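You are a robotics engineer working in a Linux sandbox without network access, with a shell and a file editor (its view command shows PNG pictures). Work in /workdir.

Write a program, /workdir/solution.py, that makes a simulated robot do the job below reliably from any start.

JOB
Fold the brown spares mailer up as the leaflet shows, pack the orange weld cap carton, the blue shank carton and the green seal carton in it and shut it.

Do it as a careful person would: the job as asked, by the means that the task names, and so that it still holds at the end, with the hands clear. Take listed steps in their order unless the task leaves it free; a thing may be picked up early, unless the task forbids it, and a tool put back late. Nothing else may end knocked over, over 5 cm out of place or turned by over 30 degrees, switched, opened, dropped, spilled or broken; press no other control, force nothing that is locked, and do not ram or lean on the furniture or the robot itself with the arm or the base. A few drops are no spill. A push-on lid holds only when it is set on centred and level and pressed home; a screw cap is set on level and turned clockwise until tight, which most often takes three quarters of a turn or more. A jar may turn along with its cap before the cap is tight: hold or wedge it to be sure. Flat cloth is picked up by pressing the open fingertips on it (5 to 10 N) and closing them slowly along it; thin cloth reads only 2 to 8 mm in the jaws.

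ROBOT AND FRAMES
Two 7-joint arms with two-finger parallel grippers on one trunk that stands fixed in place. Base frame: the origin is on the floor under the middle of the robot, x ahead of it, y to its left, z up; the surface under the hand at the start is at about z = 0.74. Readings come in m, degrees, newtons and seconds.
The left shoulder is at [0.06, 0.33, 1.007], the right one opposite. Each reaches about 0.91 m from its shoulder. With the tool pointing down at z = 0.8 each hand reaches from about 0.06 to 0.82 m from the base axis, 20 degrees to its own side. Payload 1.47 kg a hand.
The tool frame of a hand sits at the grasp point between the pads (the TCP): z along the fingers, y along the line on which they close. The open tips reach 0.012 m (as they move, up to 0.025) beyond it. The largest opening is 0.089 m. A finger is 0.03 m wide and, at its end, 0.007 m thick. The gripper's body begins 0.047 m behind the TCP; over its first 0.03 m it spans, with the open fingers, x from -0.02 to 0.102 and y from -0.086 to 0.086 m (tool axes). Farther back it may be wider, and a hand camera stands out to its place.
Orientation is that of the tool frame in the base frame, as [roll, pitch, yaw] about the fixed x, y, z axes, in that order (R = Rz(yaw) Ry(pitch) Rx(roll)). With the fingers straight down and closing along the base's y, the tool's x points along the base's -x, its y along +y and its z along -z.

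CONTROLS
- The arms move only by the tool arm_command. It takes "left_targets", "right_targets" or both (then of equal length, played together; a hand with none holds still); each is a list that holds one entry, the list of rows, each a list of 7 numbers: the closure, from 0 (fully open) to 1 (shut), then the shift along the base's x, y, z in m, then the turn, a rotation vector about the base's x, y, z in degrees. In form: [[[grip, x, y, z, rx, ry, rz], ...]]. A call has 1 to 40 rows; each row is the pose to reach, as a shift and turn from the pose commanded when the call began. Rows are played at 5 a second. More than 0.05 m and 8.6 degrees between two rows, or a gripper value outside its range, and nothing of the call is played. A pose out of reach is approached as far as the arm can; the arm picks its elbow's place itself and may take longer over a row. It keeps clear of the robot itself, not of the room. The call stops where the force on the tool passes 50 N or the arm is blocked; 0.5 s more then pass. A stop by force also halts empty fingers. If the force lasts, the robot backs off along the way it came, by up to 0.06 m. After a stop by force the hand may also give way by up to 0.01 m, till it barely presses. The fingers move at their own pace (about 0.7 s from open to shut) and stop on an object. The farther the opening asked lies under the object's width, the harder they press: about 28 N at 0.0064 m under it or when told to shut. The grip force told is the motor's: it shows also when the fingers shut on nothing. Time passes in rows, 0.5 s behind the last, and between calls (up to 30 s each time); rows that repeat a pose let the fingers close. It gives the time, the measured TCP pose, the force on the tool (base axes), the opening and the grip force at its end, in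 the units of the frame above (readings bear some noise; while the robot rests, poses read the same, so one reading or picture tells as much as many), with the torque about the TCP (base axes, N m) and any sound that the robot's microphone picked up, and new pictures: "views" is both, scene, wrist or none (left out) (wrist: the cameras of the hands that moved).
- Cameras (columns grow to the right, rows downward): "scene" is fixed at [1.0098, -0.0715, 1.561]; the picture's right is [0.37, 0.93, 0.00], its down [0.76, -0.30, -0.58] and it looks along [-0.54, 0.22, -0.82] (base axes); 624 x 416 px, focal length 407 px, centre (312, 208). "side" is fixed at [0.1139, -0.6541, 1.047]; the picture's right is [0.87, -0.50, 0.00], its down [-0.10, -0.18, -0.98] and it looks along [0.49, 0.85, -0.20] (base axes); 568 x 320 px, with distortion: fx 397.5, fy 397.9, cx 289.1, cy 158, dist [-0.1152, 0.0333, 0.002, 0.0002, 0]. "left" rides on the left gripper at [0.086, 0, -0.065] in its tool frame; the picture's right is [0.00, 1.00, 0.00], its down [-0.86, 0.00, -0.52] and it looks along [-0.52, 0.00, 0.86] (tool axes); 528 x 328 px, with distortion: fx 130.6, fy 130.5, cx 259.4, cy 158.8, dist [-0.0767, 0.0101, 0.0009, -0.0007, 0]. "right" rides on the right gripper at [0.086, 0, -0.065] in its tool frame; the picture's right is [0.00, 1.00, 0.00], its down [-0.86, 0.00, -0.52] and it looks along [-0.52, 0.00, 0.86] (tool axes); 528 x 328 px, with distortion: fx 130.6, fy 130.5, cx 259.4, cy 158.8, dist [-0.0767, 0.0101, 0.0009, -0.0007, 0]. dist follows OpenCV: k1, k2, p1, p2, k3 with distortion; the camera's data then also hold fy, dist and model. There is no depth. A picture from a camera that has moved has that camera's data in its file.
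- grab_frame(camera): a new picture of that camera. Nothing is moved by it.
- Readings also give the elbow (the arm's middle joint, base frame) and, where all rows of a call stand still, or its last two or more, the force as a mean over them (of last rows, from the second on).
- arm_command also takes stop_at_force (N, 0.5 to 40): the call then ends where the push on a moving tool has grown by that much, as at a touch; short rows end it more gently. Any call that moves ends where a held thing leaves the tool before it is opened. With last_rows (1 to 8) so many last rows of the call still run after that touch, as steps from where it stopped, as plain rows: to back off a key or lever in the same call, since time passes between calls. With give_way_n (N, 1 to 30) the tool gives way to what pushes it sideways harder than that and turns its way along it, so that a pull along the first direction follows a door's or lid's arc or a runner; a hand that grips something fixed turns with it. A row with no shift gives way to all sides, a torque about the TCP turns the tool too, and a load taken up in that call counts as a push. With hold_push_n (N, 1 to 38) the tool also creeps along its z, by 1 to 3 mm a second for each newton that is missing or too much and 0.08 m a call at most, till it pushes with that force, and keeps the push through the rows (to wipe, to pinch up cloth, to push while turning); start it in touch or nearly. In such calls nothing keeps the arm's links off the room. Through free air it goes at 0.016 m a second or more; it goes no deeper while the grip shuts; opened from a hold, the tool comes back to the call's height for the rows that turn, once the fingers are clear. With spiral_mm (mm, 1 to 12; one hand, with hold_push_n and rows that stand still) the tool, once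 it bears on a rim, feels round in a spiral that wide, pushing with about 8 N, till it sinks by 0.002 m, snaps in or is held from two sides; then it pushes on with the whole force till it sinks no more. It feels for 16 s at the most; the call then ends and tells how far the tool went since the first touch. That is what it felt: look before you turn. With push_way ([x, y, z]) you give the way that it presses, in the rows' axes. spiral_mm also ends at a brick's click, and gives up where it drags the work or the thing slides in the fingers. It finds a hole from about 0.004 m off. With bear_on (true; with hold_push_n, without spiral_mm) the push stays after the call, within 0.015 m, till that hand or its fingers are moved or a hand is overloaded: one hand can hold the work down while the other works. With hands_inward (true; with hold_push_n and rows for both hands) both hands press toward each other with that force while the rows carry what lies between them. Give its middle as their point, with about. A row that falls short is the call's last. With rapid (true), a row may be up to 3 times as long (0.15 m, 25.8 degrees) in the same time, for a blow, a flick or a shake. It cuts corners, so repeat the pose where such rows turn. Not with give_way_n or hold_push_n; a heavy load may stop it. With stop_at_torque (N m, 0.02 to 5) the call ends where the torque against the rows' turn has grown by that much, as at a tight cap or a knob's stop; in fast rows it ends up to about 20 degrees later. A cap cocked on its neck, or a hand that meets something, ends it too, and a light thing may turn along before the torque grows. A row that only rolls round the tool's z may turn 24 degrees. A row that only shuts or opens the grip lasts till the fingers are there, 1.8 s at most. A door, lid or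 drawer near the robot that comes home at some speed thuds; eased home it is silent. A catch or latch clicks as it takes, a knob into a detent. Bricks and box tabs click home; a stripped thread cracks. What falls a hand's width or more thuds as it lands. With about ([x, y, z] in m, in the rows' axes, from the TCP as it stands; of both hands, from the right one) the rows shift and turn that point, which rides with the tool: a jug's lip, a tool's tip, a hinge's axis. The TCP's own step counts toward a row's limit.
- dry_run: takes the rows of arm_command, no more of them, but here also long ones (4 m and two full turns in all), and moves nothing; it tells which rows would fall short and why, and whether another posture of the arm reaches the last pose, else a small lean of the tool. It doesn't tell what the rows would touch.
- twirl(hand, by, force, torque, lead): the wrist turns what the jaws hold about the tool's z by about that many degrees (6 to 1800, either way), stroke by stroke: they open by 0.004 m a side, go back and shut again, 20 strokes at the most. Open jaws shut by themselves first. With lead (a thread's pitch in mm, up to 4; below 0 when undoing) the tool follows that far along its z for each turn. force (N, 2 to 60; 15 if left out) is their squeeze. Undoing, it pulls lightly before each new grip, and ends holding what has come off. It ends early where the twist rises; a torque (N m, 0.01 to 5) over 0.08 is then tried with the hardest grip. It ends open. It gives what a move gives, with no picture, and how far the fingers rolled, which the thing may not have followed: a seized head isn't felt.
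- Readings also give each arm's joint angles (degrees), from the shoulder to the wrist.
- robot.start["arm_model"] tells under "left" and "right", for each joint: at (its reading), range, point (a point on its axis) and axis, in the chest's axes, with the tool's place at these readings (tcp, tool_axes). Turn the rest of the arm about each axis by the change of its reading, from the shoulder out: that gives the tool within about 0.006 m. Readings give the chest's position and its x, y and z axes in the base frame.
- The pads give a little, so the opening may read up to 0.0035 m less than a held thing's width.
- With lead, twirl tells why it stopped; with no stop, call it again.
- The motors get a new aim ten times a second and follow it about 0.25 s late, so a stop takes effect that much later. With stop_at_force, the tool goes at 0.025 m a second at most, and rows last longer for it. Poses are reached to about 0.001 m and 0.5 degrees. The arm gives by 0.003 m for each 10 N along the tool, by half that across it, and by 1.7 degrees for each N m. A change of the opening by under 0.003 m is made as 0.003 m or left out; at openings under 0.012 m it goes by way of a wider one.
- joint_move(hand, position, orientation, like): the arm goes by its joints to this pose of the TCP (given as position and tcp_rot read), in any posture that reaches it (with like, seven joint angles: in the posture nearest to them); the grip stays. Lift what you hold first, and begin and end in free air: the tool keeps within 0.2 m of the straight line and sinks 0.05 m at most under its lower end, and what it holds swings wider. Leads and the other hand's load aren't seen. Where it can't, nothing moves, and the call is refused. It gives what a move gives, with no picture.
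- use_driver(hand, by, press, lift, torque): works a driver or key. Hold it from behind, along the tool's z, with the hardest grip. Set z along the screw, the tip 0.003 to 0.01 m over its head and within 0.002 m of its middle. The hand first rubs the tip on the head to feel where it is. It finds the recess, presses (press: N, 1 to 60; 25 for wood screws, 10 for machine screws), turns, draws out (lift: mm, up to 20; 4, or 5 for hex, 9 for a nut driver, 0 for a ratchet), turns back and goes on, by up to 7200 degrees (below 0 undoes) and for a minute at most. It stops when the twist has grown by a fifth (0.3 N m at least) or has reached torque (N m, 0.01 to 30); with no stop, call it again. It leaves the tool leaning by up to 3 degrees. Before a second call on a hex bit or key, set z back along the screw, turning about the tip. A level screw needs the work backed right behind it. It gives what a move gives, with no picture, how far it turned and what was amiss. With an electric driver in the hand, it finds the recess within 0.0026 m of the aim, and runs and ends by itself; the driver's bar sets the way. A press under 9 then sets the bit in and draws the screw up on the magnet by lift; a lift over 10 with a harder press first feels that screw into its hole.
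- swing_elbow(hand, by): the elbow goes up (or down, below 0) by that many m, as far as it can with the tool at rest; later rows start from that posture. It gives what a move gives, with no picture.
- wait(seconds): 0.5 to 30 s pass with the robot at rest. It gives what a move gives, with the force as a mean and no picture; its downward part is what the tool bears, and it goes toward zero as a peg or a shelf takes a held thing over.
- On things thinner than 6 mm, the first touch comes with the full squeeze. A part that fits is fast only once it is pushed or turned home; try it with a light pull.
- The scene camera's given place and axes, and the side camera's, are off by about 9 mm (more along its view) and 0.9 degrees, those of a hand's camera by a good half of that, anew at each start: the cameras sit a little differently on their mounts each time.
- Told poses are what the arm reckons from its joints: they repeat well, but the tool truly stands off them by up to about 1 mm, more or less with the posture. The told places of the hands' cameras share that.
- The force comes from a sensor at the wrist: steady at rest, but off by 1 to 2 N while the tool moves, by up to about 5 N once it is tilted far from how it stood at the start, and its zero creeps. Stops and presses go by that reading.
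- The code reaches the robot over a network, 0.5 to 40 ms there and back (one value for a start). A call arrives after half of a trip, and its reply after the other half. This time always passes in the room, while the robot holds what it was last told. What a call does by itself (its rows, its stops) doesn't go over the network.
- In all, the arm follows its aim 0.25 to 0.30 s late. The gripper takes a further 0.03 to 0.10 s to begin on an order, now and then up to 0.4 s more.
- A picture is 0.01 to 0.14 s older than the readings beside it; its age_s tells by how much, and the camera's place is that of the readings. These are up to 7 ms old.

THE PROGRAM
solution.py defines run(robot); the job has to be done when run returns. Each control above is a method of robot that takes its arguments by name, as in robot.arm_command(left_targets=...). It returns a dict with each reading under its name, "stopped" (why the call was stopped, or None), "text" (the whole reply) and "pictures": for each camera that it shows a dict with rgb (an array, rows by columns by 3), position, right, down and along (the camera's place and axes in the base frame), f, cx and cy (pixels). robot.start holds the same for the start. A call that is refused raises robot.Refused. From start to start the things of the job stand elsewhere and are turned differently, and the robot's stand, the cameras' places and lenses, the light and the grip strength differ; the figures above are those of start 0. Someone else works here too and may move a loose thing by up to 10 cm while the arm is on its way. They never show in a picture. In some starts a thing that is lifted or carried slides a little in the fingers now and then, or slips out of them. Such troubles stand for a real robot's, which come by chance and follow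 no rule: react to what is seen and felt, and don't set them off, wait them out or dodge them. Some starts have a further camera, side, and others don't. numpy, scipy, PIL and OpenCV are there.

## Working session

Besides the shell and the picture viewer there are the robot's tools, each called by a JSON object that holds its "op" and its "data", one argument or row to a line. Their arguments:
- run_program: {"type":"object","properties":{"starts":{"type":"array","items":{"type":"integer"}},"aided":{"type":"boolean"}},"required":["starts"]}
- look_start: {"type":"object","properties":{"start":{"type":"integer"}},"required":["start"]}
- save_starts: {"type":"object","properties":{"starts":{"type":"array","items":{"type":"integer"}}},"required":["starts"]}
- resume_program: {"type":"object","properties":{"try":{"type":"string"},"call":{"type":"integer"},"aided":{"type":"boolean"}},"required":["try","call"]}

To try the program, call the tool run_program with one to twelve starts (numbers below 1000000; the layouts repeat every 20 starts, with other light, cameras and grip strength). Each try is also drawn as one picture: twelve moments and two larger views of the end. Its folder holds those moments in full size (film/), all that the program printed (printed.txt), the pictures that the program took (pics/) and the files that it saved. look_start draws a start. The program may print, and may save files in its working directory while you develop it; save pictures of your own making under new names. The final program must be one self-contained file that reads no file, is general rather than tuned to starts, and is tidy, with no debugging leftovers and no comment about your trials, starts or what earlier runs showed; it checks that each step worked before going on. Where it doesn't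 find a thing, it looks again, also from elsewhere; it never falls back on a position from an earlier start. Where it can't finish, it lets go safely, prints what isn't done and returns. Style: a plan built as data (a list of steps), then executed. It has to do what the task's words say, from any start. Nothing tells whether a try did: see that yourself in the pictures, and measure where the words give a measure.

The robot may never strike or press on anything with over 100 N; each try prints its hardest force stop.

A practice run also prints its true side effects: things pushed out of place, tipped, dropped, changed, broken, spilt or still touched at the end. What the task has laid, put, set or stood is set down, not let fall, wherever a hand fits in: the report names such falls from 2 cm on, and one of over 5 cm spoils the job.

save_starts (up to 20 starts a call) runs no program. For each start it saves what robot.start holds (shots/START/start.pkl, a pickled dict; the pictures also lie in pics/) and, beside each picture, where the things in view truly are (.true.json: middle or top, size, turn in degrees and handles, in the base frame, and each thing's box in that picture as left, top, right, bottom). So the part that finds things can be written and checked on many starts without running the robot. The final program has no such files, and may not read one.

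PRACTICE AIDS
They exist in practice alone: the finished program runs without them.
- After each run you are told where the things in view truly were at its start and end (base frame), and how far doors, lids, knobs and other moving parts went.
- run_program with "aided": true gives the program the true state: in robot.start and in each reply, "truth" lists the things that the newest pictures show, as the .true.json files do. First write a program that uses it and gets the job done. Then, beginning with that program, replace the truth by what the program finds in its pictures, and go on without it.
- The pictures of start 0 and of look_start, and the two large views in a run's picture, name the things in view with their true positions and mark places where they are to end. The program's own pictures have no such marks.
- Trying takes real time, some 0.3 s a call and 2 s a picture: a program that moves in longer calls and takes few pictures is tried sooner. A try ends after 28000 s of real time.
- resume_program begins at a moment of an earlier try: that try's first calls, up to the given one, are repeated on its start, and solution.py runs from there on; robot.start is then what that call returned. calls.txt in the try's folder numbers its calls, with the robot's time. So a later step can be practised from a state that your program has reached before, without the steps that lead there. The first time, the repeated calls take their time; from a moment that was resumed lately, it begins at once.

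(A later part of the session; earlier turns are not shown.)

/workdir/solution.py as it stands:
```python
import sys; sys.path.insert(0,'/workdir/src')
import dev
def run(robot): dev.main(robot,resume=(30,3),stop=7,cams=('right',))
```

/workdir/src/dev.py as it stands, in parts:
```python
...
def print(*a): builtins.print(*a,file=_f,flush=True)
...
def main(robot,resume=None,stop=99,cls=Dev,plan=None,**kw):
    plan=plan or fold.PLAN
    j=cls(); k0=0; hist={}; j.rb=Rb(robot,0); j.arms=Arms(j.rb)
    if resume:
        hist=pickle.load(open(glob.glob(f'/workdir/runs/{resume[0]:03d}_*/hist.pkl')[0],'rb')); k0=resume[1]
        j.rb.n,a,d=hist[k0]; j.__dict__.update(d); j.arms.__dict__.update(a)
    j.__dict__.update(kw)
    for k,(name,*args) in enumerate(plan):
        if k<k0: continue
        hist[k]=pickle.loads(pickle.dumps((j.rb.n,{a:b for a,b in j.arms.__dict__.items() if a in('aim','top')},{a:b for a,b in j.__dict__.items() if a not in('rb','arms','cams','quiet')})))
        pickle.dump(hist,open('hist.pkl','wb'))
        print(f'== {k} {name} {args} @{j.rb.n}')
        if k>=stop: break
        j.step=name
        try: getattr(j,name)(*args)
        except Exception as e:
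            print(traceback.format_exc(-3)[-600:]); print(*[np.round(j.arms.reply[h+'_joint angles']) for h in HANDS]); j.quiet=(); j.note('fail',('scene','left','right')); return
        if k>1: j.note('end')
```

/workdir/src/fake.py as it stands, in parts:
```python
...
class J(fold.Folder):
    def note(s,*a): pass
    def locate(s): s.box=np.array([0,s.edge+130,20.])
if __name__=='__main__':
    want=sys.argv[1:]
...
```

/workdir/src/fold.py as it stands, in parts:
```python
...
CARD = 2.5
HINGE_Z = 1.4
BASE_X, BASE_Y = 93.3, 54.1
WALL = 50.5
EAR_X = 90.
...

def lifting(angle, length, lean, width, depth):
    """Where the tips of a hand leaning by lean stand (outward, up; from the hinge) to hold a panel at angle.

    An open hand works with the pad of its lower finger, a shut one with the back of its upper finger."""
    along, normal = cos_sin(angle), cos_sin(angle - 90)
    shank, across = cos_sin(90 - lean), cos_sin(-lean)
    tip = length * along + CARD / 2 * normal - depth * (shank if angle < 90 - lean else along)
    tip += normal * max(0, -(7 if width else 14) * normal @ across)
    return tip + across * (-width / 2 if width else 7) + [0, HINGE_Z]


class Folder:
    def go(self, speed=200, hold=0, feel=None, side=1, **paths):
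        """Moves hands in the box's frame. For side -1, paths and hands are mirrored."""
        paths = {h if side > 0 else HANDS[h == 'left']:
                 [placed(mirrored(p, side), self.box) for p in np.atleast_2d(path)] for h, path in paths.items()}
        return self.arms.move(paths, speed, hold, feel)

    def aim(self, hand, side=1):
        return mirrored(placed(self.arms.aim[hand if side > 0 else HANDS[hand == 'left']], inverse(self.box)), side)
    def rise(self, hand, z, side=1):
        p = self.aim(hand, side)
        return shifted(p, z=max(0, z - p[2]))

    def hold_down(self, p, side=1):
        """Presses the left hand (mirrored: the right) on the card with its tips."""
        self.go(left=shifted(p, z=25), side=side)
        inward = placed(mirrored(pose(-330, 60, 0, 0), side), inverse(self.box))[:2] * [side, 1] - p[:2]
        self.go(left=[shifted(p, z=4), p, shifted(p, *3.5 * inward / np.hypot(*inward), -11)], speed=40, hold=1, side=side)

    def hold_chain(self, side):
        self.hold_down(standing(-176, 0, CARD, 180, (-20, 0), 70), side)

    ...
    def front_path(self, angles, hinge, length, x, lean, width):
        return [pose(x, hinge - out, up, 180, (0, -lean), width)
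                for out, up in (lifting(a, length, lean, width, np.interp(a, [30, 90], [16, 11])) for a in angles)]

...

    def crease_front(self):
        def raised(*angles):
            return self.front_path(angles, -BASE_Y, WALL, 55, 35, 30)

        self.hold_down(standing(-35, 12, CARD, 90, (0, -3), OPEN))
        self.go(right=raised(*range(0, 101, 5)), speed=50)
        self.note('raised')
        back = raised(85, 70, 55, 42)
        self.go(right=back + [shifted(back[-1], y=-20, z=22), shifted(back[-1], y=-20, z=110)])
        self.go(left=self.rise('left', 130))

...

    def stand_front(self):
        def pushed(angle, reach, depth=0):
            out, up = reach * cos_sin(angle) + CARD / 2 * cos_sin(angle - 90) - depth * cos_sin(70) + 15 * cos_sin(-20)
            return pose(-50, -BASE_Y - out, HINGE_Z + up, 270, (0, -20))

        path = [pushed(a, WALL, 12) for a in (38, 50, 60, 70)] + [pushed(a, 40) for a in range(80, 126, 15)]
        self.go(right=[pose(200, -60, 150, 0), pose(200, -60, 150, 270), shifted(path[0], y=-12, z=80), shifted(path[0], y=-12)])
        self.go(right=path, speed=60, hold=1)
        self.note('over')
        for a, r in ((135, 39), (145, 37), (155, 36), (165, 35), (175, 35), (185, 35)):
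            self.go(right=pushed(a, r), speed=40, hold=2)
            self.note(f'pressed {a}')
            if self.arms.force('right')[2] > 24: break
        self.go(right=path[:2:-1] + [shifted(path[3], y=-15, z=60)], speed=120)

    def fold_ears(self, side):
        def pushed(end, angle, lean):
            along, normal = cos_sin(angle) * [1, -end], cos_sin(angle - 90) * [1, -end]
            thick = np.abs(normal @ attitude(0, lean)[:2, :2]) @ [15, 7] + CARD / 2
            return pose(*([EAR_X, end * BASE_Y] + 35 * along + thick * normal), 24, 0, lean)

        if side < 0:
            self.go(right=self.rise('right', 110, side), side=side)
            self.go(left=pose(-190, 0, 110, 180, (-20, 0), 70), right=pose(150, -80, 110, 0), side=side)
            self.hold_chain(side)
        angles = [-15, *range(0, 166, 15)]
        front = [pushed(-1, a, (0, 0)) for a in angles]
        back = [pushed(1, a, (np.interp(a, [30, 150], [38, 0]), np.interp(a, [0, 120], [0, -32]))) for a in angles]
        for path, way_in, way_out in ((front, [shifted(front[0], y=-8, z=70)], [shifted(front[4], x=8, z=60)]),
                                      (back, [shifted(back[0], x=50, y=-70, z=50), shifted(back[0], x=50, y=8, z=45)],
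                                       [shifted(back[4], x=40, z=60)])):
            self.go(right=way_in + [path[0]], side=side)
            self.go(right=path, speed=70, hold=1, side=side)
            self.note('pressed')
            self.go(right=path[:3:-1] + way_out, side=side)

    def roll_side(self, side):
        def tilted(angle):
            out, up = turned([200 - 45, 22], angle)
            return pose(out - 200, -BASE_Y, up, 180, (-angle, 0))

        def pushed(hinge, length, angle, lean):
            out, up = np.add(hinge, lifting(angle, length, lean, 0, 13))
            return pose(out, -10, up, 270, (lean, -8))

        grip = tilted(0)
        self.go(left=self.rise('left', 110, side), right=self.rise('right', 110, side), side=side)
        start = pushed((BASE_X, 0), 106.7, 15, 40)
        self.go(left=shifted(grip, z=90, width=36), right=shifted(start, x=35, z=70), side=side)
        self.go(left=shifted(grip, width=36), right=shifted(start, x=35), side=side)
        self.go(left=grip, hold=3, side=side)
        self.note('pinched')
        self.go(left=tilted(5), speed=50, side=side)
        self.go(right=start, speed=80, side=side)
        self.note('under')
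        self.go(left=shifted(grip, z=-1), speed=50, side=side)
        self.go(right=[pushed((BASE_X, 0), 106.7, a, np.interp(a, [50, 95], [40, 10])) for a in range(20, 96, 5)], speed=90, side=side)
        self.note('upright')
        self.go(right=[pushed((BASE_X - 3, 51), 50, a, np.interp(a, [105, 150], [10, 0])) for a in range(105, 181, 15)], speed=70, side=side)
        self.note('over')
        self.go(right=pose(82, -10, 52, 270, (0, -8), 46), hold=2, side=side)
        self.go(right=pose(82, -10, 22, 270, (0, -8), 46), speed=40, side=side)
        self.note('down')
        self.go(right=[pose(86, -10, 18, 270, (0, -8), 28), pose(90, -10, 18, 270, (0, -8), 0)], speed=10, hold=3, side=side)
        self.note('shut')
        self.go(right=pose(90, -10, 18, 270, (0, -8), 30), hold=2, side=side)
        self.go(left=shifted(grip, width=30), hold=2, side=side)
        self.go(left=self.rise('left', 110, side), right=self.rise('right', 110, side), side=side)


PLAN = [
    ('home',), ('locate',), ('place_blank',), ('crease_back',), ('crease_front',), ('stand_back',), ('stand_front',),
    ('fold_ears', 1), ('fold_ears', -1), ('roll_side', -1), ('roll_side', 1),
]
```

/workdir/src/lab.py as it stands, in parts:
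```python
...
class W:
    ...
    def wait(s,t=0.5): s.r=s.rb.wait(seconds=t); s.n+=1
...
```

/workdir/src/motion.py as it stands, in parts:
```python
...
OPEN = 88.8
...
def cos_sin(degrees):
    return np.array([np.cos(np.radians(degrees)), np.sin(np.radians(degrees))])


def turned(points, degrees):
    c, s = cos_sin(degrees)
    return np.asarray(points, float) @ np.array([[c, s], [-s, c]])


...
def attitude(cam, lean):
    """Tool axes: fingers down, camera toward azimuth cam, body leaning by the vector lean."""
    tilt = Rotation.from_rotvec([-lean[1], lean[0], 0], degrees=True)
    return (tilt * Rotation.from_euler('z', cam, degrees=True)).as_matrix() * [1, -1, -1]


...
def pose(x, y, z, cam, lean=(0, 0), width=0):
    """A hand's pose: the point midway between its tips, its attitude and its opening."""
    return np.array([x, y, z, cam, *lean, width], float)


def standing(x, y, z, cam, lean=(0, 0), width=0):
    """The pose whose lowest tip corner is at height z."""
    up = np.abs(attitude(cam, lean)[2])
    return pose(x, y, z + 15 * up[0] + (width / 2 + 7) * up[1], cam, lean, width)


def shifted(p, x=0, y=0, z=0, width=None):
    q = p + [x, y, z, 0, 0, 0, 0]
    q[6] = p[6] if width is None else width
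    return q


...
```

```bash
cd /workdir; python3 - <<'E'
s=open('src/fold.py').read()
a=s.index("    def crease_front"); b=s.index("    def roll_side")
s=s[:a]+'''    def stand_front(self):
        """Holds the base down, lifts the front wall by its edge and folds it over, so that it springs back upright."""
        def raised(*angles):
            return self.front_path(angles, -BASE_Y, WALL, 55, 35, 30)

        def pushed(angle, reach, depth=0):
            out, up = lifting(angle, reach, 25, 0, depth)
            return pose(55, -BASE_Y - out, up, 180, (0, -25))

        self.hold_down(standing(-36, 17, CARD, 90, (0, -4), OPEN))
        self.go(right=raised(*range(0, 106, 5)), speed=50)
        self.note('raised')
        back = raised(85, 70, 55, 45)
        self.go(right=back + [shifted(back[-1], y=-25, z=25)])
        over = [pushed(a, WALL, 12) for a in (40, 50, 60, 75, 90, 105, 120)] + [pushed(140, 38), pushed(160, 35)]
        self.go(right=[shifted(over[0], y=-25, z=15), shifted(over[0], y=-12)], hold=2)
        self.go(right=over + [pushed(178, 34)], speed=60, hold=1)
        self.note('pressed')
        self.go(right=over[:2:-1] + [shifted(over[3], y=-15, z=30), pose(130, -90, 130, 180)], speed=120)
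        self.go(left=self.rise('left', 130))

    def stand_back(self):
        """Holds a side panel down and folds the lid and back wall over, so that they spring back upright."""
        def pushed(angle, reach):
            out, up = reach * cos_sin(angle) + CARD / 2 * cos_sin(angle - 90)
            far = np.interp(reach, [60, 176], [0, 1])
            return pose(80 * far - 40, BASE_Y + out + 7, HINGE_Z + up - (24 if angle <= 90 else 0), 0,
                        (15 * far, 10 - 10 * far))

        self.go(left=pose(-190, 0, 130, 180, (-20, 0), 80), right=pose(160, 0, 130, 0, (15, 0)))
        self.hold_chain(1)
        up = [pushed(a, 200) for a in range(30, 91, 10)]
        over = [pushed(a, 176) for a in (100, 110, 122)] + [pushed(126, 110), pushed(124, 46), pushed(145, 42)]
        self.go(right=[shifted(up[0], x=120, y=12, z=60), shifted(up[0], y=12, z=60), shifted(up[0], y=12)])
        self.go(right=up + over, speed=150)
        self.go(right=pushed(180, 37), speed=40, hold=1)
        self.note('pressed')
        self.go(right=over[::-1] + up[:-4:-1] + [shifted(up[-3], y=10, z=45), shifted(up[-3], x=170, y=10, z=45)])
        self.go(left=self.rise('left', 70), right=pose(210, 0, 70, 0))

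    def square_up(self):
        """Pushes the box away from the edge by its side panels, which also sets it straight."""
        def both(x, y, z):
            return dict(left=pose(-x, y, z, 180), right=pose(x, y, z, 0))

        self.go(**both(180, -74, 40))
        self.go(**both(180, -74, 0), speed=80)
        self.box = np.array([self.box[0], max(self.box[1] + 14, 400), 0])
        self.go(**both(180, -57.5, 0), speed=60)
        self.go(**both(184, -64, 70))

    def fold_ears(self, side):
        def pushed(end, angle, lean):
            along, normal = cos_sin(angle) * [1, -end], cos_sin(angle - 90) * [1, -end]
            thick = np.abs(normal @ attitude(270, lean)[:2, :2]) @ [15, 7] + CARD / 2
            return pose(*([EAR_X, end * (BASE_Y + 4)] + np.interp(angle, [0, 90], [40, 32]) * along + thick * normal), 24, 270, lean)

        self.go(left=pose(-190, 0, 80, 180, (-20, 0), 80), right=pose(190, -60, 80, 270), side=side)
        self.hold_chain(side)
        angles = [-22, *range(0, 151, 15), 160]
        front = [pushed(-1, a, (0, 0)) for a in angles]
        back = [pushed(1, a, (np.interp(a, [15, 100], [42, 0]), np.interp(a, [75, 120], [0, -12]))) for a in angles]
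        for path, way_in, way_out in ((front, [shifted(front[0], z=60)], [shifted(front[4], x=8, z=60)]),
                                      (back, [shifted(back[0], x=50, y=-90, z=45), shifted(back[0], x=50, z=45)],
                                       [shifted(back[4], x=40, z=60)])):
            self.go(right=way_in + [path[0]], side=side)
            self.go(right=path, speed=70, hold=1, side=side)
            self.note('pressed')
            self.go(right=path[:3:-1] + way_out, side=side)
        self.go(left=self.rise('left', 80, side), right=pose(200, 0, 80, 270), side=side)

'''+s[b:]
s=s.replace("standing(-176, 0, CARD, 180, (-20, 0), 70)","standing(-172, 0, CARD, 180, (-20, 0), 80)")
a=s.index("PLAN = [")
s=s[:a]+'''PLAN = [
    ('home',), ('locate',), ('place_blank',), ('crease_back',), ('stand_front',), ('stand_back',), ('locate',), ('square_up',),
    ('fold_ears', 1), ('fold_ears', -1), ('locate',), ('roll_side', -1), ('roll_side', 1),
]
'''
open('src/fold.py','w').write(s)
s=open('src/fake.py').read()
s=s.replace("def locate(s): s.box=np.array([0,s.edge+130,20.])","def locate(s):\n        if not hasattr(s,'box'): s.box=np.array([0,s.edge+130,20.])")
open('src/fake.py','w').write(s)
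s=open('src/dev.py').read()
s=s.replace("        if k>1: j.note('end')","        if k>1 and name!='locate': j.note('end')")
open('src/dev.py','w').write(s)
E
cd src; python3 fake.py square_up fold_ears roll_side; cd ..; ./D "resume=(32,4),stop=11,cams=('right','left')"
```

```text
190 square_up l: q4 160..183 q5 -0..20 q6 21..42 q7 104..135 r: q4 158..180 q5 -0..0 q6 21..41 q7 119..139 BAD 4 [('left', 31, 2, [45, -43, 0, 182, 0, 42, 135], [201.0, 190.0, 804.0])]
190 fold_ears 1 l: q4 151..160 q5 1..55 q6 23..38 q7 58..115 r: q4 131..158 q5 -22..70 q6 20..50 q7 -168..172 BAD 4 [('right', 41, 2, [22, -11, 0, 155, 37, 33, 172], [377.0, -152.0, 839.0])]
190 fold_ears -1 l: q4 131..159 q5 -22..68 q6 18..52 q7 -171..169 r: q4 148..152 q5 1..56 q6 22..40 q7 -151..80 BAD 4 [('left', 51, 2, [19, -12, 0, 156, 36, 35, 169], [377.0, 172.0, 839.0])]
190 roll_side -1 l: q4 144..158 q5 -14..79 q6 20..49 q7 -171..177 r: q4 137..151 q5 -0..31 q6 28..46 q7 84..136 BAD 3 [('left', 56, 2, [8, -17, 0, 156, 32, 38, 163], [393.0, 233.0, 860.0])]
190 roll_side 1 l: q4 140..147 q5 -8..8 q6 27..46 q7 -137..134 r: q4 137..160 q5 -14..83 q6 21..47 q7 -178..180 BAD 4 [('right', 71, 32, [8, -16, 0, 160, 58, 39, -178], [380.0, -204.0, 848.0])]
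370 square_up l: q4 147..154 q5 0..24 q6 23..38 q7 87..114 r: q4 143..152 q5 -0..0 q6 23..38 q7 111..117  
370 fold_ears 1 l: q4 138..148 q5 1..46 q6 27..39 q7 63..110 r: q4 116..146 q5 -17..64 q6 22..53 q7 -171..170 BAD 4 [('right', 41, 2, [18, 1, 0, 142, 35, 36, 170], [446.0, -152.0, 839.0])]
370 fold_ears -1 l: q4 117..148 q5 -17..63 q6 21..55 q7 -174..167 r: q4 135..139 q5 1..47 q6 27..41 q7 -155..79 BAD 4 [('left', 51, 2, [15, 0, 0, 142, 35, 37, 167], [446.0, 172.0, 839.0])]
370 roll_side -1 l: q4 133..145 q5 -11..74 q6 23..49 q7 -174..172 r: q4 127..138 q5 -0..30 q6 31..48 q7 82..130 BAD 2 [('left', 56, 2, [7, -4, 0, 143, 32, 39, 162], [462.0, 233.0, 860.0])]
370 roll_side 1 l: q4 129..136 q5 -7..8 q6 31..48 q7 -143..128 r: q4 127..147 q5 -11..77 q6 24..48 q7 -179..175 BAD 4 [('right', 71, 32, [6, -3, 0, 146, 57, 40, -179], [449.0, -204.0, 848.0])]
```

```bash
cd /workdir; python3 - <<'E'
s=open('src/fold.py').read()
a=s.index("def lifting"); b=s.index("class Folder")
s=s[:a]+'''def pushing(angle, length, lean, depth, near=7, far=-7):
    """Where the tips stand (outward, up; from the hinge) when a finger holds a panel at angle by its free edge.

    The hand leans outward by lean. The finger's two faces are near and far ahead of the hand's middle,
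    and it reaches depth past the edge."""
    along, normal = cos_sin(angle), cos_sin(angle - 90)
    shank, ahead = cos_sin(90 - lean), cos_sin(180 - lean)
    tip = length * along + CARD / 2 * normal - depth * (shank if angle < 90 - lean else along)
    return tip + normal * max(0, (near - far) * normal @ ahead) - near * ahead + [0, HINGE_Z]


def girth(cam, lean, direction):
    """How far the shut finger tips stand out from their middle in a direction."""
    return np.abs(direction @ attitude(cam, lean)[:2, :2]) @ [15, 7]


'''+s[b:]
s=s.replace("(lifting(a, length, lean, width, np.interp(a, [30, 90], [16, 11])) for a in angles)","(pushing(a, length, lean, np.interp(a, [30, 90], [16, 11]), -width / 2, -width / 2 - 7) for a in angles)")
s=s.replace("out, up = lifting(angle, reach, 25, 0, depth)","out, up = pushing(angle, reach, 25, depth)")
s=s.replace("return dict(left=pose(-x, y, z, 180), right=pose(x, y, z, 0))","return dict(left=standing(-x, y, z, 180, (12, 0)), right=standing(x, y, z, 0, (-12, 0)))")
s=s.replace("""            thick = np.abs(normal @ attitude(270, lean)[:2, :2]) @ [15, 7] + CARD / 2
            return pose(*([EAR_X, end * (BASE_Y + 4)] + np.interp(angle, [0, 90], [40, 32]) * along + thick * normal), 24, 270, lean)""",
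"""            spot = np.interp(angle, [0, 90], [38, 32]) * along + (girth(210, lean, normal) + CARD / 2) * normal
            return pose(*spot + [EAR_X, end * (BASE_Y + 4)], 24, 210, lean)""")
s=s.replace("right=pose(190, -60, 80, 270), side","right=pose(215, -60, 80, 210), side").replace("right=pose(200, 0, 80, 270), side","right=pose(200, 0, 80, 210), side")
s=s.replace("np.interp(a, [15, 100], [42, 0]), np.interp(a, [75, 120], [0, -12])","np.interp(a, [15, 100], [40, 0]), np.interp(a, [60, 120], [0, -16])")
a=s.index("    def roll_side"); b=s.index("PLAN = [")
s=s[:a]+'''    def roll_side(self, side):
        def tilted(angle):
            out, up = turned([200 - 45, 22], angle)
            return pose(out - 200, -BASE_Y, up, 180, (-angle, 0))

        def pushed(hinge, length, angle, lean, cam):
            half = girth(cam, (0, 0), [1, 0])
            out, up = np.add(hinge, pushing(angle, length, lean, 14, half, -half))
            return pose(out, -8, up, cam, (lean, 0))

        def astride(x, z, width):
            return pose(x, -12, z, 270, (0, -8), width)

        grip = tilted(0)
        start = pushed((BASE_X, 0), 106.7, 18, 38, 200)
        self.go(left=shifted(grip, z=90, width=40), right=shifted(start, x=35, z=70), side=side)
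        self.go(left=shifted(grip, y=-3, width=40), right=shifted(start, x=35), side=side)
        self.go(left=grip, hold=3, side=side)
        self.note('pinched')
        self.go(left=tilted(6), speed=50, side=side)
        self.go(right=start, speed=80, side=side)
        self.note('under')
        self.go(left=shifted(grip, z=-1), speed=50, side=side)
        self.go(right=[pushed((BASE_X, 0), 106.7, a, np.interp(a, [40, 85], [38, 5]), np.interp(a, [55, 95], [200, 270]))
                       for a in range(20, 96, 5)], speed=90, side=side)
        self.note('upright')
        self.go(right=[pushed((BASE_X - 3, 51), 50, a, 0, 270) for a in range(105, 181, 15)], speed=70, side=side)
        self.note('over')
        self.go(right=astride(82, 52, 46), hold=2, side=side)
        self.go(right=astride(82, 22, 46), speed=40, side=side)
        self.note('down')
        self.go(right=[astride(86, 18, 28), astride(90, 18, 0)], speed=10, hold=3, side=side)
        self.note('shut')
        self.go(right=astride(90, 18, 30), hold=2, side=side)
        self.go(left=shifted(grip, width=30), hold=2, side=side)
        self.go(left=self.rise('left', 110, side), right=self.rise('right', 110, side), side=side)


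'''+s[b:]
open('src/fold.py','w').write(s)
E
cd src; python3 fake.py square_up fold_ears roll_side
```

```text
190 square_up l: q4 154..178 q5 -19..18 q6 32..48 q7 106..153 r: q4 151..171 q5 -18..-4 q6 33..47 q7 130..155  
190 fold_ears 1 l: q4 151..156 q5 -13..55 q6 23..46 q7 58..131 r: q4 132..159 q5 -34..69 q6 17..48 q7 -167..127  
190 fold_ears -1 l: q4 133..161 q5 -35..67 q6 15..49 q7 -168..71 r: q4 148..152 q5 1..56 q6 22..40 q7 -91..80  
190 roll_side -1 l: q4 138..153 q5 -14..64 q6 20..54 q7 -167..-110 r: q4 137..152 q5 -0..28 q6 27..46 q7 91..136  
190 roll_side 1 l: q4 140..148 q5 -8..10 q6 27..46 q7 -129..134 r: q4 136..155 q5 -14..67 q6 21..52 q7 -167..128  
370 square_up l: q4 142..148 q5 -19..21 q6 33..46 q7 89..135 r: q4 140..146 q5 -18..-4 q6 34..47 q7 115..137  
370 fold_ears 1 l: q4 138..143 q5 -14..46 q6 27..46 q7 63..127 r: q4 118..147 q5 -27..63 q6 19..50 q7 -162..122  
370 fold_ears -1 l: q4 118..149 q5 -28..62 q6 17..52 q7 -163..70 r: q4 135..139 q5 1..47 q6 27..41 q7 -95..79  
370 roll_side -1 l: q4 126..140 q5 -11..60 q6 23..54 q7 -162..-113 r: q4 127..139 q5 -0..27 q6 31..48 q7 88..130  
370 roll_side 1 l: q4 129..137 q5 -7..10 q6 30..48 q7 -135..128 r: q4 123..142 q5 -11..63 q6 24..53 q7 -162..122  
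```

{"op": "resume_program", "data": {
  "try": "032_start11",
  "call": 21,
  "aided": true
}}

```text
start 11: the program ran to its end; ended at 139 s after 58 calls; force stops 1, the hardest at 111 N; side effects: spares mailer left front ear is still touched; spares mailer right inner is still touched; picture: runs/033_start11/film.png
truly, at the start (base frame, m): brown spares mailer middle [0.445, 0.05, 0.741], turned -99.0 degrees; orange weld cap carton middle [0.409, 0.374, 0.753], turned 71.0 degrees; brown spares mailer inside top [0.449, 0.05, 0.743], turned -99.0 degrees; blue shank carton middle [0.387, -0.355, 0.753], turned 2.0 degrees; green seal carton middle [0.615, 0.353, 0.75], turned -17.0 degrees; brown spares mailer right wall top middle [0.422, -0.096, 0.741], turned to 0.0 degrees (shut 90.0, open 0.0); brown spares mailer right inner wall middle [0.418, -0.124, 0.741], turned to 0.0 degrees (shut 90.0, open 0.0); brown spares mailer right outer wall middle [0.427, -0.067, 0.741], turned to -0.0 degrees (shut 90.0, open 0.0); brown spares mailer right back ear middle [0.505, -0.074, 0.741], turned to 0.0 degrees (shut 90.0, open 0.0); brown spares mailer right front ear middle [0.35, -0.049, 0.741], turned to -0.0 degrees (shut 90.0, open 0.0); brown spares mailer left inner wall middle [0.473, 0.224, 0.741], turned to 0.0 degrees (shut 90.0, open 0.0); brown spares mailer right lid wing middle [0.586, -0.074, 0.741], turned to 0.0 degrees (shut 90.0, open 0.0); brown spares mailer left wall top middle [0.468, 0.196, 0.741], turned to 0.0 degrees (shut 90.0, open 0.0); brown spares mailer back wall middle [0.524, 0.038, 0.741], turned to -0.0 degrees (shut 90.0, open 0.0); brown spares mailer left back ear middle [0.54, 0.15, 0.741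], turned to 0.0 degrees (shut 90.0, open 0.0); brown spares mailer left outer wall middle [0.464, 0.168, 0.741], turned to -0.0 degrees (shut 90.0, open 0.0)
truly, at the end (base frame, m): brown spares mailer middle [0.407, 0.036, 0.742], turned -88.0 degrees; orange weld cap carton middle [0.409, 0.374, 0.753], turned 71.0 degrees; brown spares mailer inside top [0.411, 0.036, 0.743], turned -88.0 degrees; blue shank carton middle [0.387, -0.355, 0.753], turned 2.0 degrees; green seal carton middle [0.615, 0.353, 0.75], turned -17.0 degrees; brown spares mailer right inner wall middle [0.412, -0.14, 0.742], turned to 0.1 degrees (shut 90.0, open 0.0); brown spares mailer right wall top middle [0.411, -0.112, 0.742], turned to -0.2 degrees (shut 90.0, open 0.0); brown spares mailer left front ear middle [0.335, 0.146, 0.762], turned to -14.2 degrees (shut 90.0, open 0.0); brown spares mailer right outer wall middle [0.41, -0.083, 0.742], turned to 0.0 degrees (shut 90.0, open 0.0); brown spares mailer right front ear middle [0.368, -0.059, 0.773], turned to 80.5 degrees (shut 90.0, open 0.0); brown spares mailer right back ear middle [0.463, -0.066, 0.772], turned to 55.2 degrees (shut 90.0, open 0.0); brown spares mailer left outer wall middle [0.403, 0.155, 0.742], turned to 0.2 degrees (shut 90.0, open 0.0); brown spares mailer left wall top middle [0.402, 0.184, 0.742], turned to -0.1 degrees (shut 90.0, open 0.0); brown spares mailer front wall middle [0.343, 0.034, 0.765], turned to 67.8 degrees (shut 90.0, open 0.0); brown spares mailer left inner wall middle [0.402, 0.212, 0.742], turned to 0.1 degrees (shut 90.0, open 0.0); brown spares mailer right lid wing middle [0.513, -0.052, 0.835], turned to 60.4 degrees (shut 90.0, open 0.0)
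truly, parts that move: brown spares mailer right wall top turns from 90 (shut) to 0 (open) degrees: 0 at the start, -0.2 to 0 on the way, -0.2 at the end; brown spares mailer right inner wall turns from 90 (shut) to 0 (open) degrees: 0 at the start, 0 to 0.1 on the way, 0.1 at the end; brown spares mailer right outer wall turns from 90 (shut) to 0 (open) degrees: -0 at the start, -0 to 0.6 on the way, 0 at the end; brown spares mailer right back ear turns from 90 (shut) to 0 (open) degrees: 0 at the start, -9.8 to 137.5 on the way, 55.2 at the end; brown spares mailer right front ear turns from 90 (shut) to 0 (open) degrees: -0 at the start, -30.4 to 155.7 on the way, 80.5 at the end; brown spares mailer left inner wall turns from 90 (shut) to 0 (open) degrees: 0 at the start, 0 to 0.2 on the way, 0.1 at the end; brown spares mailer right lid wing turns from 90 (shut) to 0 (open) degrees: 0 at the start, 0 to 60.5 on the way, 60.4 at the end; brown spares mailer left wall top turns from 90 (shut) to 0 (open) degrees: 0 at the start, -0.2 to 0 on the way, -0.1 at the end
```

```bash
cd /workdir; ./L | sed 's/| l .* r e/| e/'
```

```text
== 4 stand_front [] @21
[26] raised d[1. 2.4 2.] t0 bw=36 fw=98 | e[-0.9 -0.8 0.6] F[0.2 -3.6 0.5] w29 q3=76
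[31] pressed d[1. 2.4 2.] t0 bw=36 fw=148 lfe=-30 rfe=-30 | e[-1.5 0.6 11.4] F[7.6 -8. 31.] w0 q3=58
[35] end d[-1. 0.4 2.] t0 bw=36 fw=75 lfe=-15 rfe=-15 | e[-0.8 -0.1 0.4] F[0. 0. 0.3] w0 q3=16
== 5 stand_back [] @35
[43] pressed d[-1. 0.4 2.] t0 bw=142 fw=75 lbe=-10 lfe=-15 rbe=-10 | e[-3.7 9.9 16.1] F[3.3 5.4 26.7] w0 q3=31
 stop 45 stopped in row 4 (left hand): the held thing left the tool; the commanded pose is now the measured one
[48] end d[-1. -4.6 1.] t0 lfe=-15 rfe=-15 | e[0.5 -1. -0.2] F[0.3 0. -0.1] w0 q3=37
== 6 locate [] @48
== 7 square_up [] @49
[55] end d[0. 0. 0.] t0 lfe=-15 rfe=-15 | e[0.8 -0. -0.1] F[0.7 0. 0.2] w0 q3=53
== 8 fold_ears [1] @55
[62] pressed d[0. 1. 0.] t0 bw=70 fw=70 lfe=-15 rfe=156 | e[0.3 -0.5 0.6] F[0. 0.8 0.4] w0 q3=14
[67] pressed d[-6. 6. 2.] t0 bw=66 lfe=-14 rbe=138 rfe=80 rlw=60 | e[0.8 -0.5 0.6] F[0.2 -0.2 -0.1] w0 q3=-26
 stop 69 stopped in row 3 (left hand): the held thing left the tool; the commanded pose is now the measured one
[72] end d[-5. 6. 2.] t0 lfe=-14 rbe=55 rfe=80 | e[-0.1 0.5 -0.3] F[0.1 0.1 0.2] w0 q3=-1
== 9 fold_ears [-1] @72
 stop 76 stopped in row 5 (left hand): the force on the tool passed its limit at 111 N (the readings are from after the stop); the commanded pose is now the me
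 in fold_ears
 self.go(right=way_in + [path[0]], side=side)
 ~~~~~~~^^^^^^^^^^^^^^^^^^^^^^^^^^^^^^^^^^^^^
 File "/workdir/src/fold.py", line 32, in go
 return self.arms.move(paths, speed, hold, feel)
 ~~~~~~~~~~~~~~^^^^^^^^^^^^^^^^^^^^^^^^^^
 File "/workdir/src/motion.py", line 138, in move
 raise Trouble(f'a hand did not get where it was sent ({stopped})')
motion.Trouble: a hand did not get where it was sent (stopped in row 5 (left hand): the force on the tool passed its limit at 111 N (the readings are from after the stop); the commanded pose is now the measured one)

[39. -10. -3. 161. -2. 30. -83.] [15. 9. 10. 149. 53. 20. 66.]
[79] fail d[-5. 7. 2.] t0 fw=68 lfe=-14 rbe=55 rfe=80 rlw=60 | e[0. 0. 0.] F[0.7 -0.3 2.6] w80 q3=10
```

```bash
cd /workdir; cat > src/ex17.py <<'E'
import sys; sys.path.insert(0,'/workdir/src')
import dev
from fold import *
class D(dev.Dev):
    def test(s):
        raised=lambda *a: s.front_path(a,-BASE_Y,WALL,55,35,30)
        s.hold_down(standing(-36, 17, CARD, 90, (0, -4), OPEN))
        a0=0
        for t in (0,2,5,10,25):
            s.go(right=raised(*range(a0,106,5)),speed=50); a0=45
            if t: s.rb.wait(seconds=t)
            s.note(f'held {t}')
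            s.go(right=raised(85,70,55,45)); s.note('free')
        s.rb.wait(seconds=25); s.note('later')
def run(robot): dev.main(robot,resume=(33,4),cls=D,plan=[('x',)]*4+[('test',)],cams=('right',))
E
cp src/ex17.py solution.py
```

```text
(no output)
```

{"op": "resume_program", "data": {
  "try": "032_start11",
  "call": 21,
  "aided": true
}}

```text
start 11: the program ran to its end; ended at 143 s after 29 calls; force stops 0; side effects: spares mailer is still touched; picture: runs/034_start11/film.png
truly, at the start (base frame, m): brown spares mailer middle [0.445, 0.05, 0.741], turned -99.0 degrees; orange weld cap carton middle [0.409, 0.374, 0.753], turned 71.0 degrees; brown spares mailer inside top [0.449, 0.05, 0.743], turned -99.0 degrees; blue shank carton middle [0.387, -0.355, 0.753], turned 2.0 degrees; green seal carton middle [0.615, 0.353, 0.75], turned -17.0 degrees; brown spares mailer right wall top middle [0.422, -0.096, 0.741], turned to 0.0 degrees (shut 90.0, open 0.0); brown spares mailer right inner wall middle [0.418, -0.124, 0.741], turned to 0.0 degrees (shut 90.0, open 0.0); brown spares mailer right outer wall middle [0.427, -0.067, 0.741], turned to -0.0 degrees (shut 90.0, open 0.0); brown spares mailer right back ear middle [0.505, -0.074, 0.741], turned to 0.0 degrees (shut 90.0, open 0.0); brown spares mailer right front ear middle [0.35, -0.049, 0.741], turned to -0.0 degrees (shut 90.0, open 0.0); brown spares mailer left inner wall middle [0.473, 0.224, 0.741], turned to 0.0 degrees (shut 90.0, open 0.0); brown spares mailer right lid wing middle [0.586, -0.074, 0.741], turned to 0.0 degrees (shut 90.0, open 0.0); brown spares mailer left wall top middle [0.468, 0.196, 0.741], turned to 0.0 degrees (shut 90.0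, open 0.0); brown spares mailer back wall middle [0.524, 0.038, 0.741], turned to -0.0 degrees (shut 90.0, open 0.0); brown spares mailer left back ear middle [0.54, 0.15, 0.741], turned to 0.0 degrees (shut 90.0, open 0.0); brown spares mailer left outer wall middle [0.464, 0.168, 0.741], turned to -0.0 degrees (shut 90.0, open 0.0)
truly, at the end (base frame, m): brown spares mailer middle [0.379, 0.029, 0.741], turned -87.0 degrees; orange weld cap carton middle [0.409, 0.374, 0.753], turned 71.0 degrees; brown spares mailer inside top [0.383, 0.029, 0.743], turned -87.0 degrees; blue shank carton middle [0.387, -0.355, 0.753], turned 2.0 degrees; green seal carton middle [0.615, 0.353, 0.75], turned -17.0 degrees; brown spares mailer front wall middle [0.311, 0.025, 0.762], turned to 55.2 degrees (shut 90.0, open 0.0); brown spares mailer back wall middle [0.454, 0.032, 0.757], turned to 36.4 degrees (shut 90.0, open 0.0); brown spares mailer right front ear middle [0.317, -0.088, 0.761], turned to 0.0 degrees (shut 90.0, open 0.0); brown spares mailer left outer wall middle [0.373, 0.147, 0.742], turned to 0.8 degrees (shut 90.0, open 0.0); brown spares mailer left back ear middle [0.447, 0.145, 0.756], turned to 0.3 degrees (shut 90.0, open 0.0); brown spares mailer left wall top middle [0.372, 0.176, 0.742], turned to 0.0 degrees (shut 90.0, open 0.0); brown spares mailer left front ear middle [0.306, 0.139, 0.761], turned to 0.0 degrees (shut 90.0, open 0.0); brown spares mailer right outer wall middle [0.385, -0.09, 0.742], turned to 0.6 degrees (shut 90.0, open 0.0); brown spares mailer lid middle [0.516, 0.035, 0.803], turned to 0.5 degrees (shut 90.0, open 0.0); brown spares mailer left inner wall middle [0.371, 0.204, 0.743], turned to -0.0 degrees (shut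 90.0, open 0.0); brown spares mailer right wall top middle [0.386, -0.119, 0.742], turned to -0.0 degrees (shut 90.0, open 0.0)
truly, parts that move: brown spares mailer right wall top turns from 90 (shut) to 0 (open) degrees: 0 at the start, 0 to 0 on the way, -0 at the end; brown spares mailer right inner wall turns from 90 (shut) to 0 (open) degrees: 0 at the start, 0 to 0 on the way, -0 at the end; brown spares mailer right outer wall turns from 90 (shut) to 0 (open) degrees: -0 at the start, -0 to 0.6 on the way, 0.6 at the end; brown spares mailer right back ear turns from 90 (shut) to 0 (open) degrees: 0 at the start, 0 to 0 on the way, 0 at the end; brown spares mailer right front ear turns from 90 (shut) to 0 (open) degrees: -0 at the start, -0 to -0 on the way, 0 at the end; brown spares mailer left inner wall turns from 90 (shut) to 0 (open) degrees: 0 at the start, 0 to 0 on the way, -0 at the end; brown spares mailer right lid wing turns from 90 (shut) to 0 (open) degrees: 0 at the start, 0 to 0 on the way, 0 at the end; brown spares mailer left wall top turns from 90 (shut) to 0 (open) degrees: 0 at the start, 0 to 0 on the way, 0 at the end
```

```bash
cd /workdir; ./L | sed 's/| l .* r e/| e/'
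```

```text
== 4 test [] @21
[25] held 0 d[1. 3.4 3.] t0 bw=36 fw=95 | e[-0.8 -1.4 0.3] F[-1. -4.3 -0.8] w29 q3=76
[27] free d[1. 3.4 3.] t0 bw=36 fw=46 | e[-0.5 0.6 -0.3] F[-0.3 0.6 -0.1] w28 q3=76
[30] held 2 d[1. 3.4 3.] t0 bw=36 fw=95 | e[-1.1 -1.6 -0.2] F[-0.6 -3.9 0.7] w29 q3=76
[32] free d[1. 3.4 3.] t0 bw=36 fw=52 | e[-0.4 0.5 0.4] F[-0.8 0.5 -0.3] w28 q3=75
[35] held 5 d[1. 3.4 3.] t0 bw=36 fw=95 | e[-0.4 -1.2 0.1] F[-1.6 -3.3 0.5] w29 q3=74
[37] free d[1. 3.4 3.] t0 bw=36 fw=55 | e[-0.1 -0.2 0.3] F[-0.7 0.5 -0.2] w28 q3=77
[40] held 10 d[1. 3.4 3.] t0 bw=36 fw=95 | e[-0.4 -1.4 0.1] F[-1.4 -3.4 -0.5] w29 q3=73
[42] free d[1. 3.4 3.] t0 bw=36 fw=55 | e[-0. 0.6 -0.2] F[-0.7 0.7 -0.4] w28 q3=74
[45] held 25 d[1. 3.4 3.] t0 bw=36 fw=95 | e[-0.4 -1.5 -0.1] F[-1.3 -3.1 -0.1] w29 q3=73
[47] free d[1. 3.4 3.] t0 bw=36 fw=55 | e[-0.2 -0.6 -0.7] F[-1. 0.1 -0.5] w28 q3=77
[49] later d[1. 3.4 3.] t0 bw=36 fw=55 | e[-0.2 -0.6 -0.7] F[-1. 0.1 -0.5] w28 q3=77
[50] end d[1. 3.4 3.] t0 bw=36 fw=55 | e[-0.2 -0.6 -0.7] F[-1. 0.1 -0.5] w28 q3=77
```

```bash
cd /workdir
python3 - <<'E'
import pickle,numpy as np,cv2,json
from rect import *
o=pickle.load(open('runs/002_start8/out.pkl','rb'))
im=cv2.imread('v/r3.png'); print(im.shape)
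im=im[0:760,700:1467]; cv2.imwrite('v/m.png',im)
E
```

```text
(1301, 1467, 3)
```

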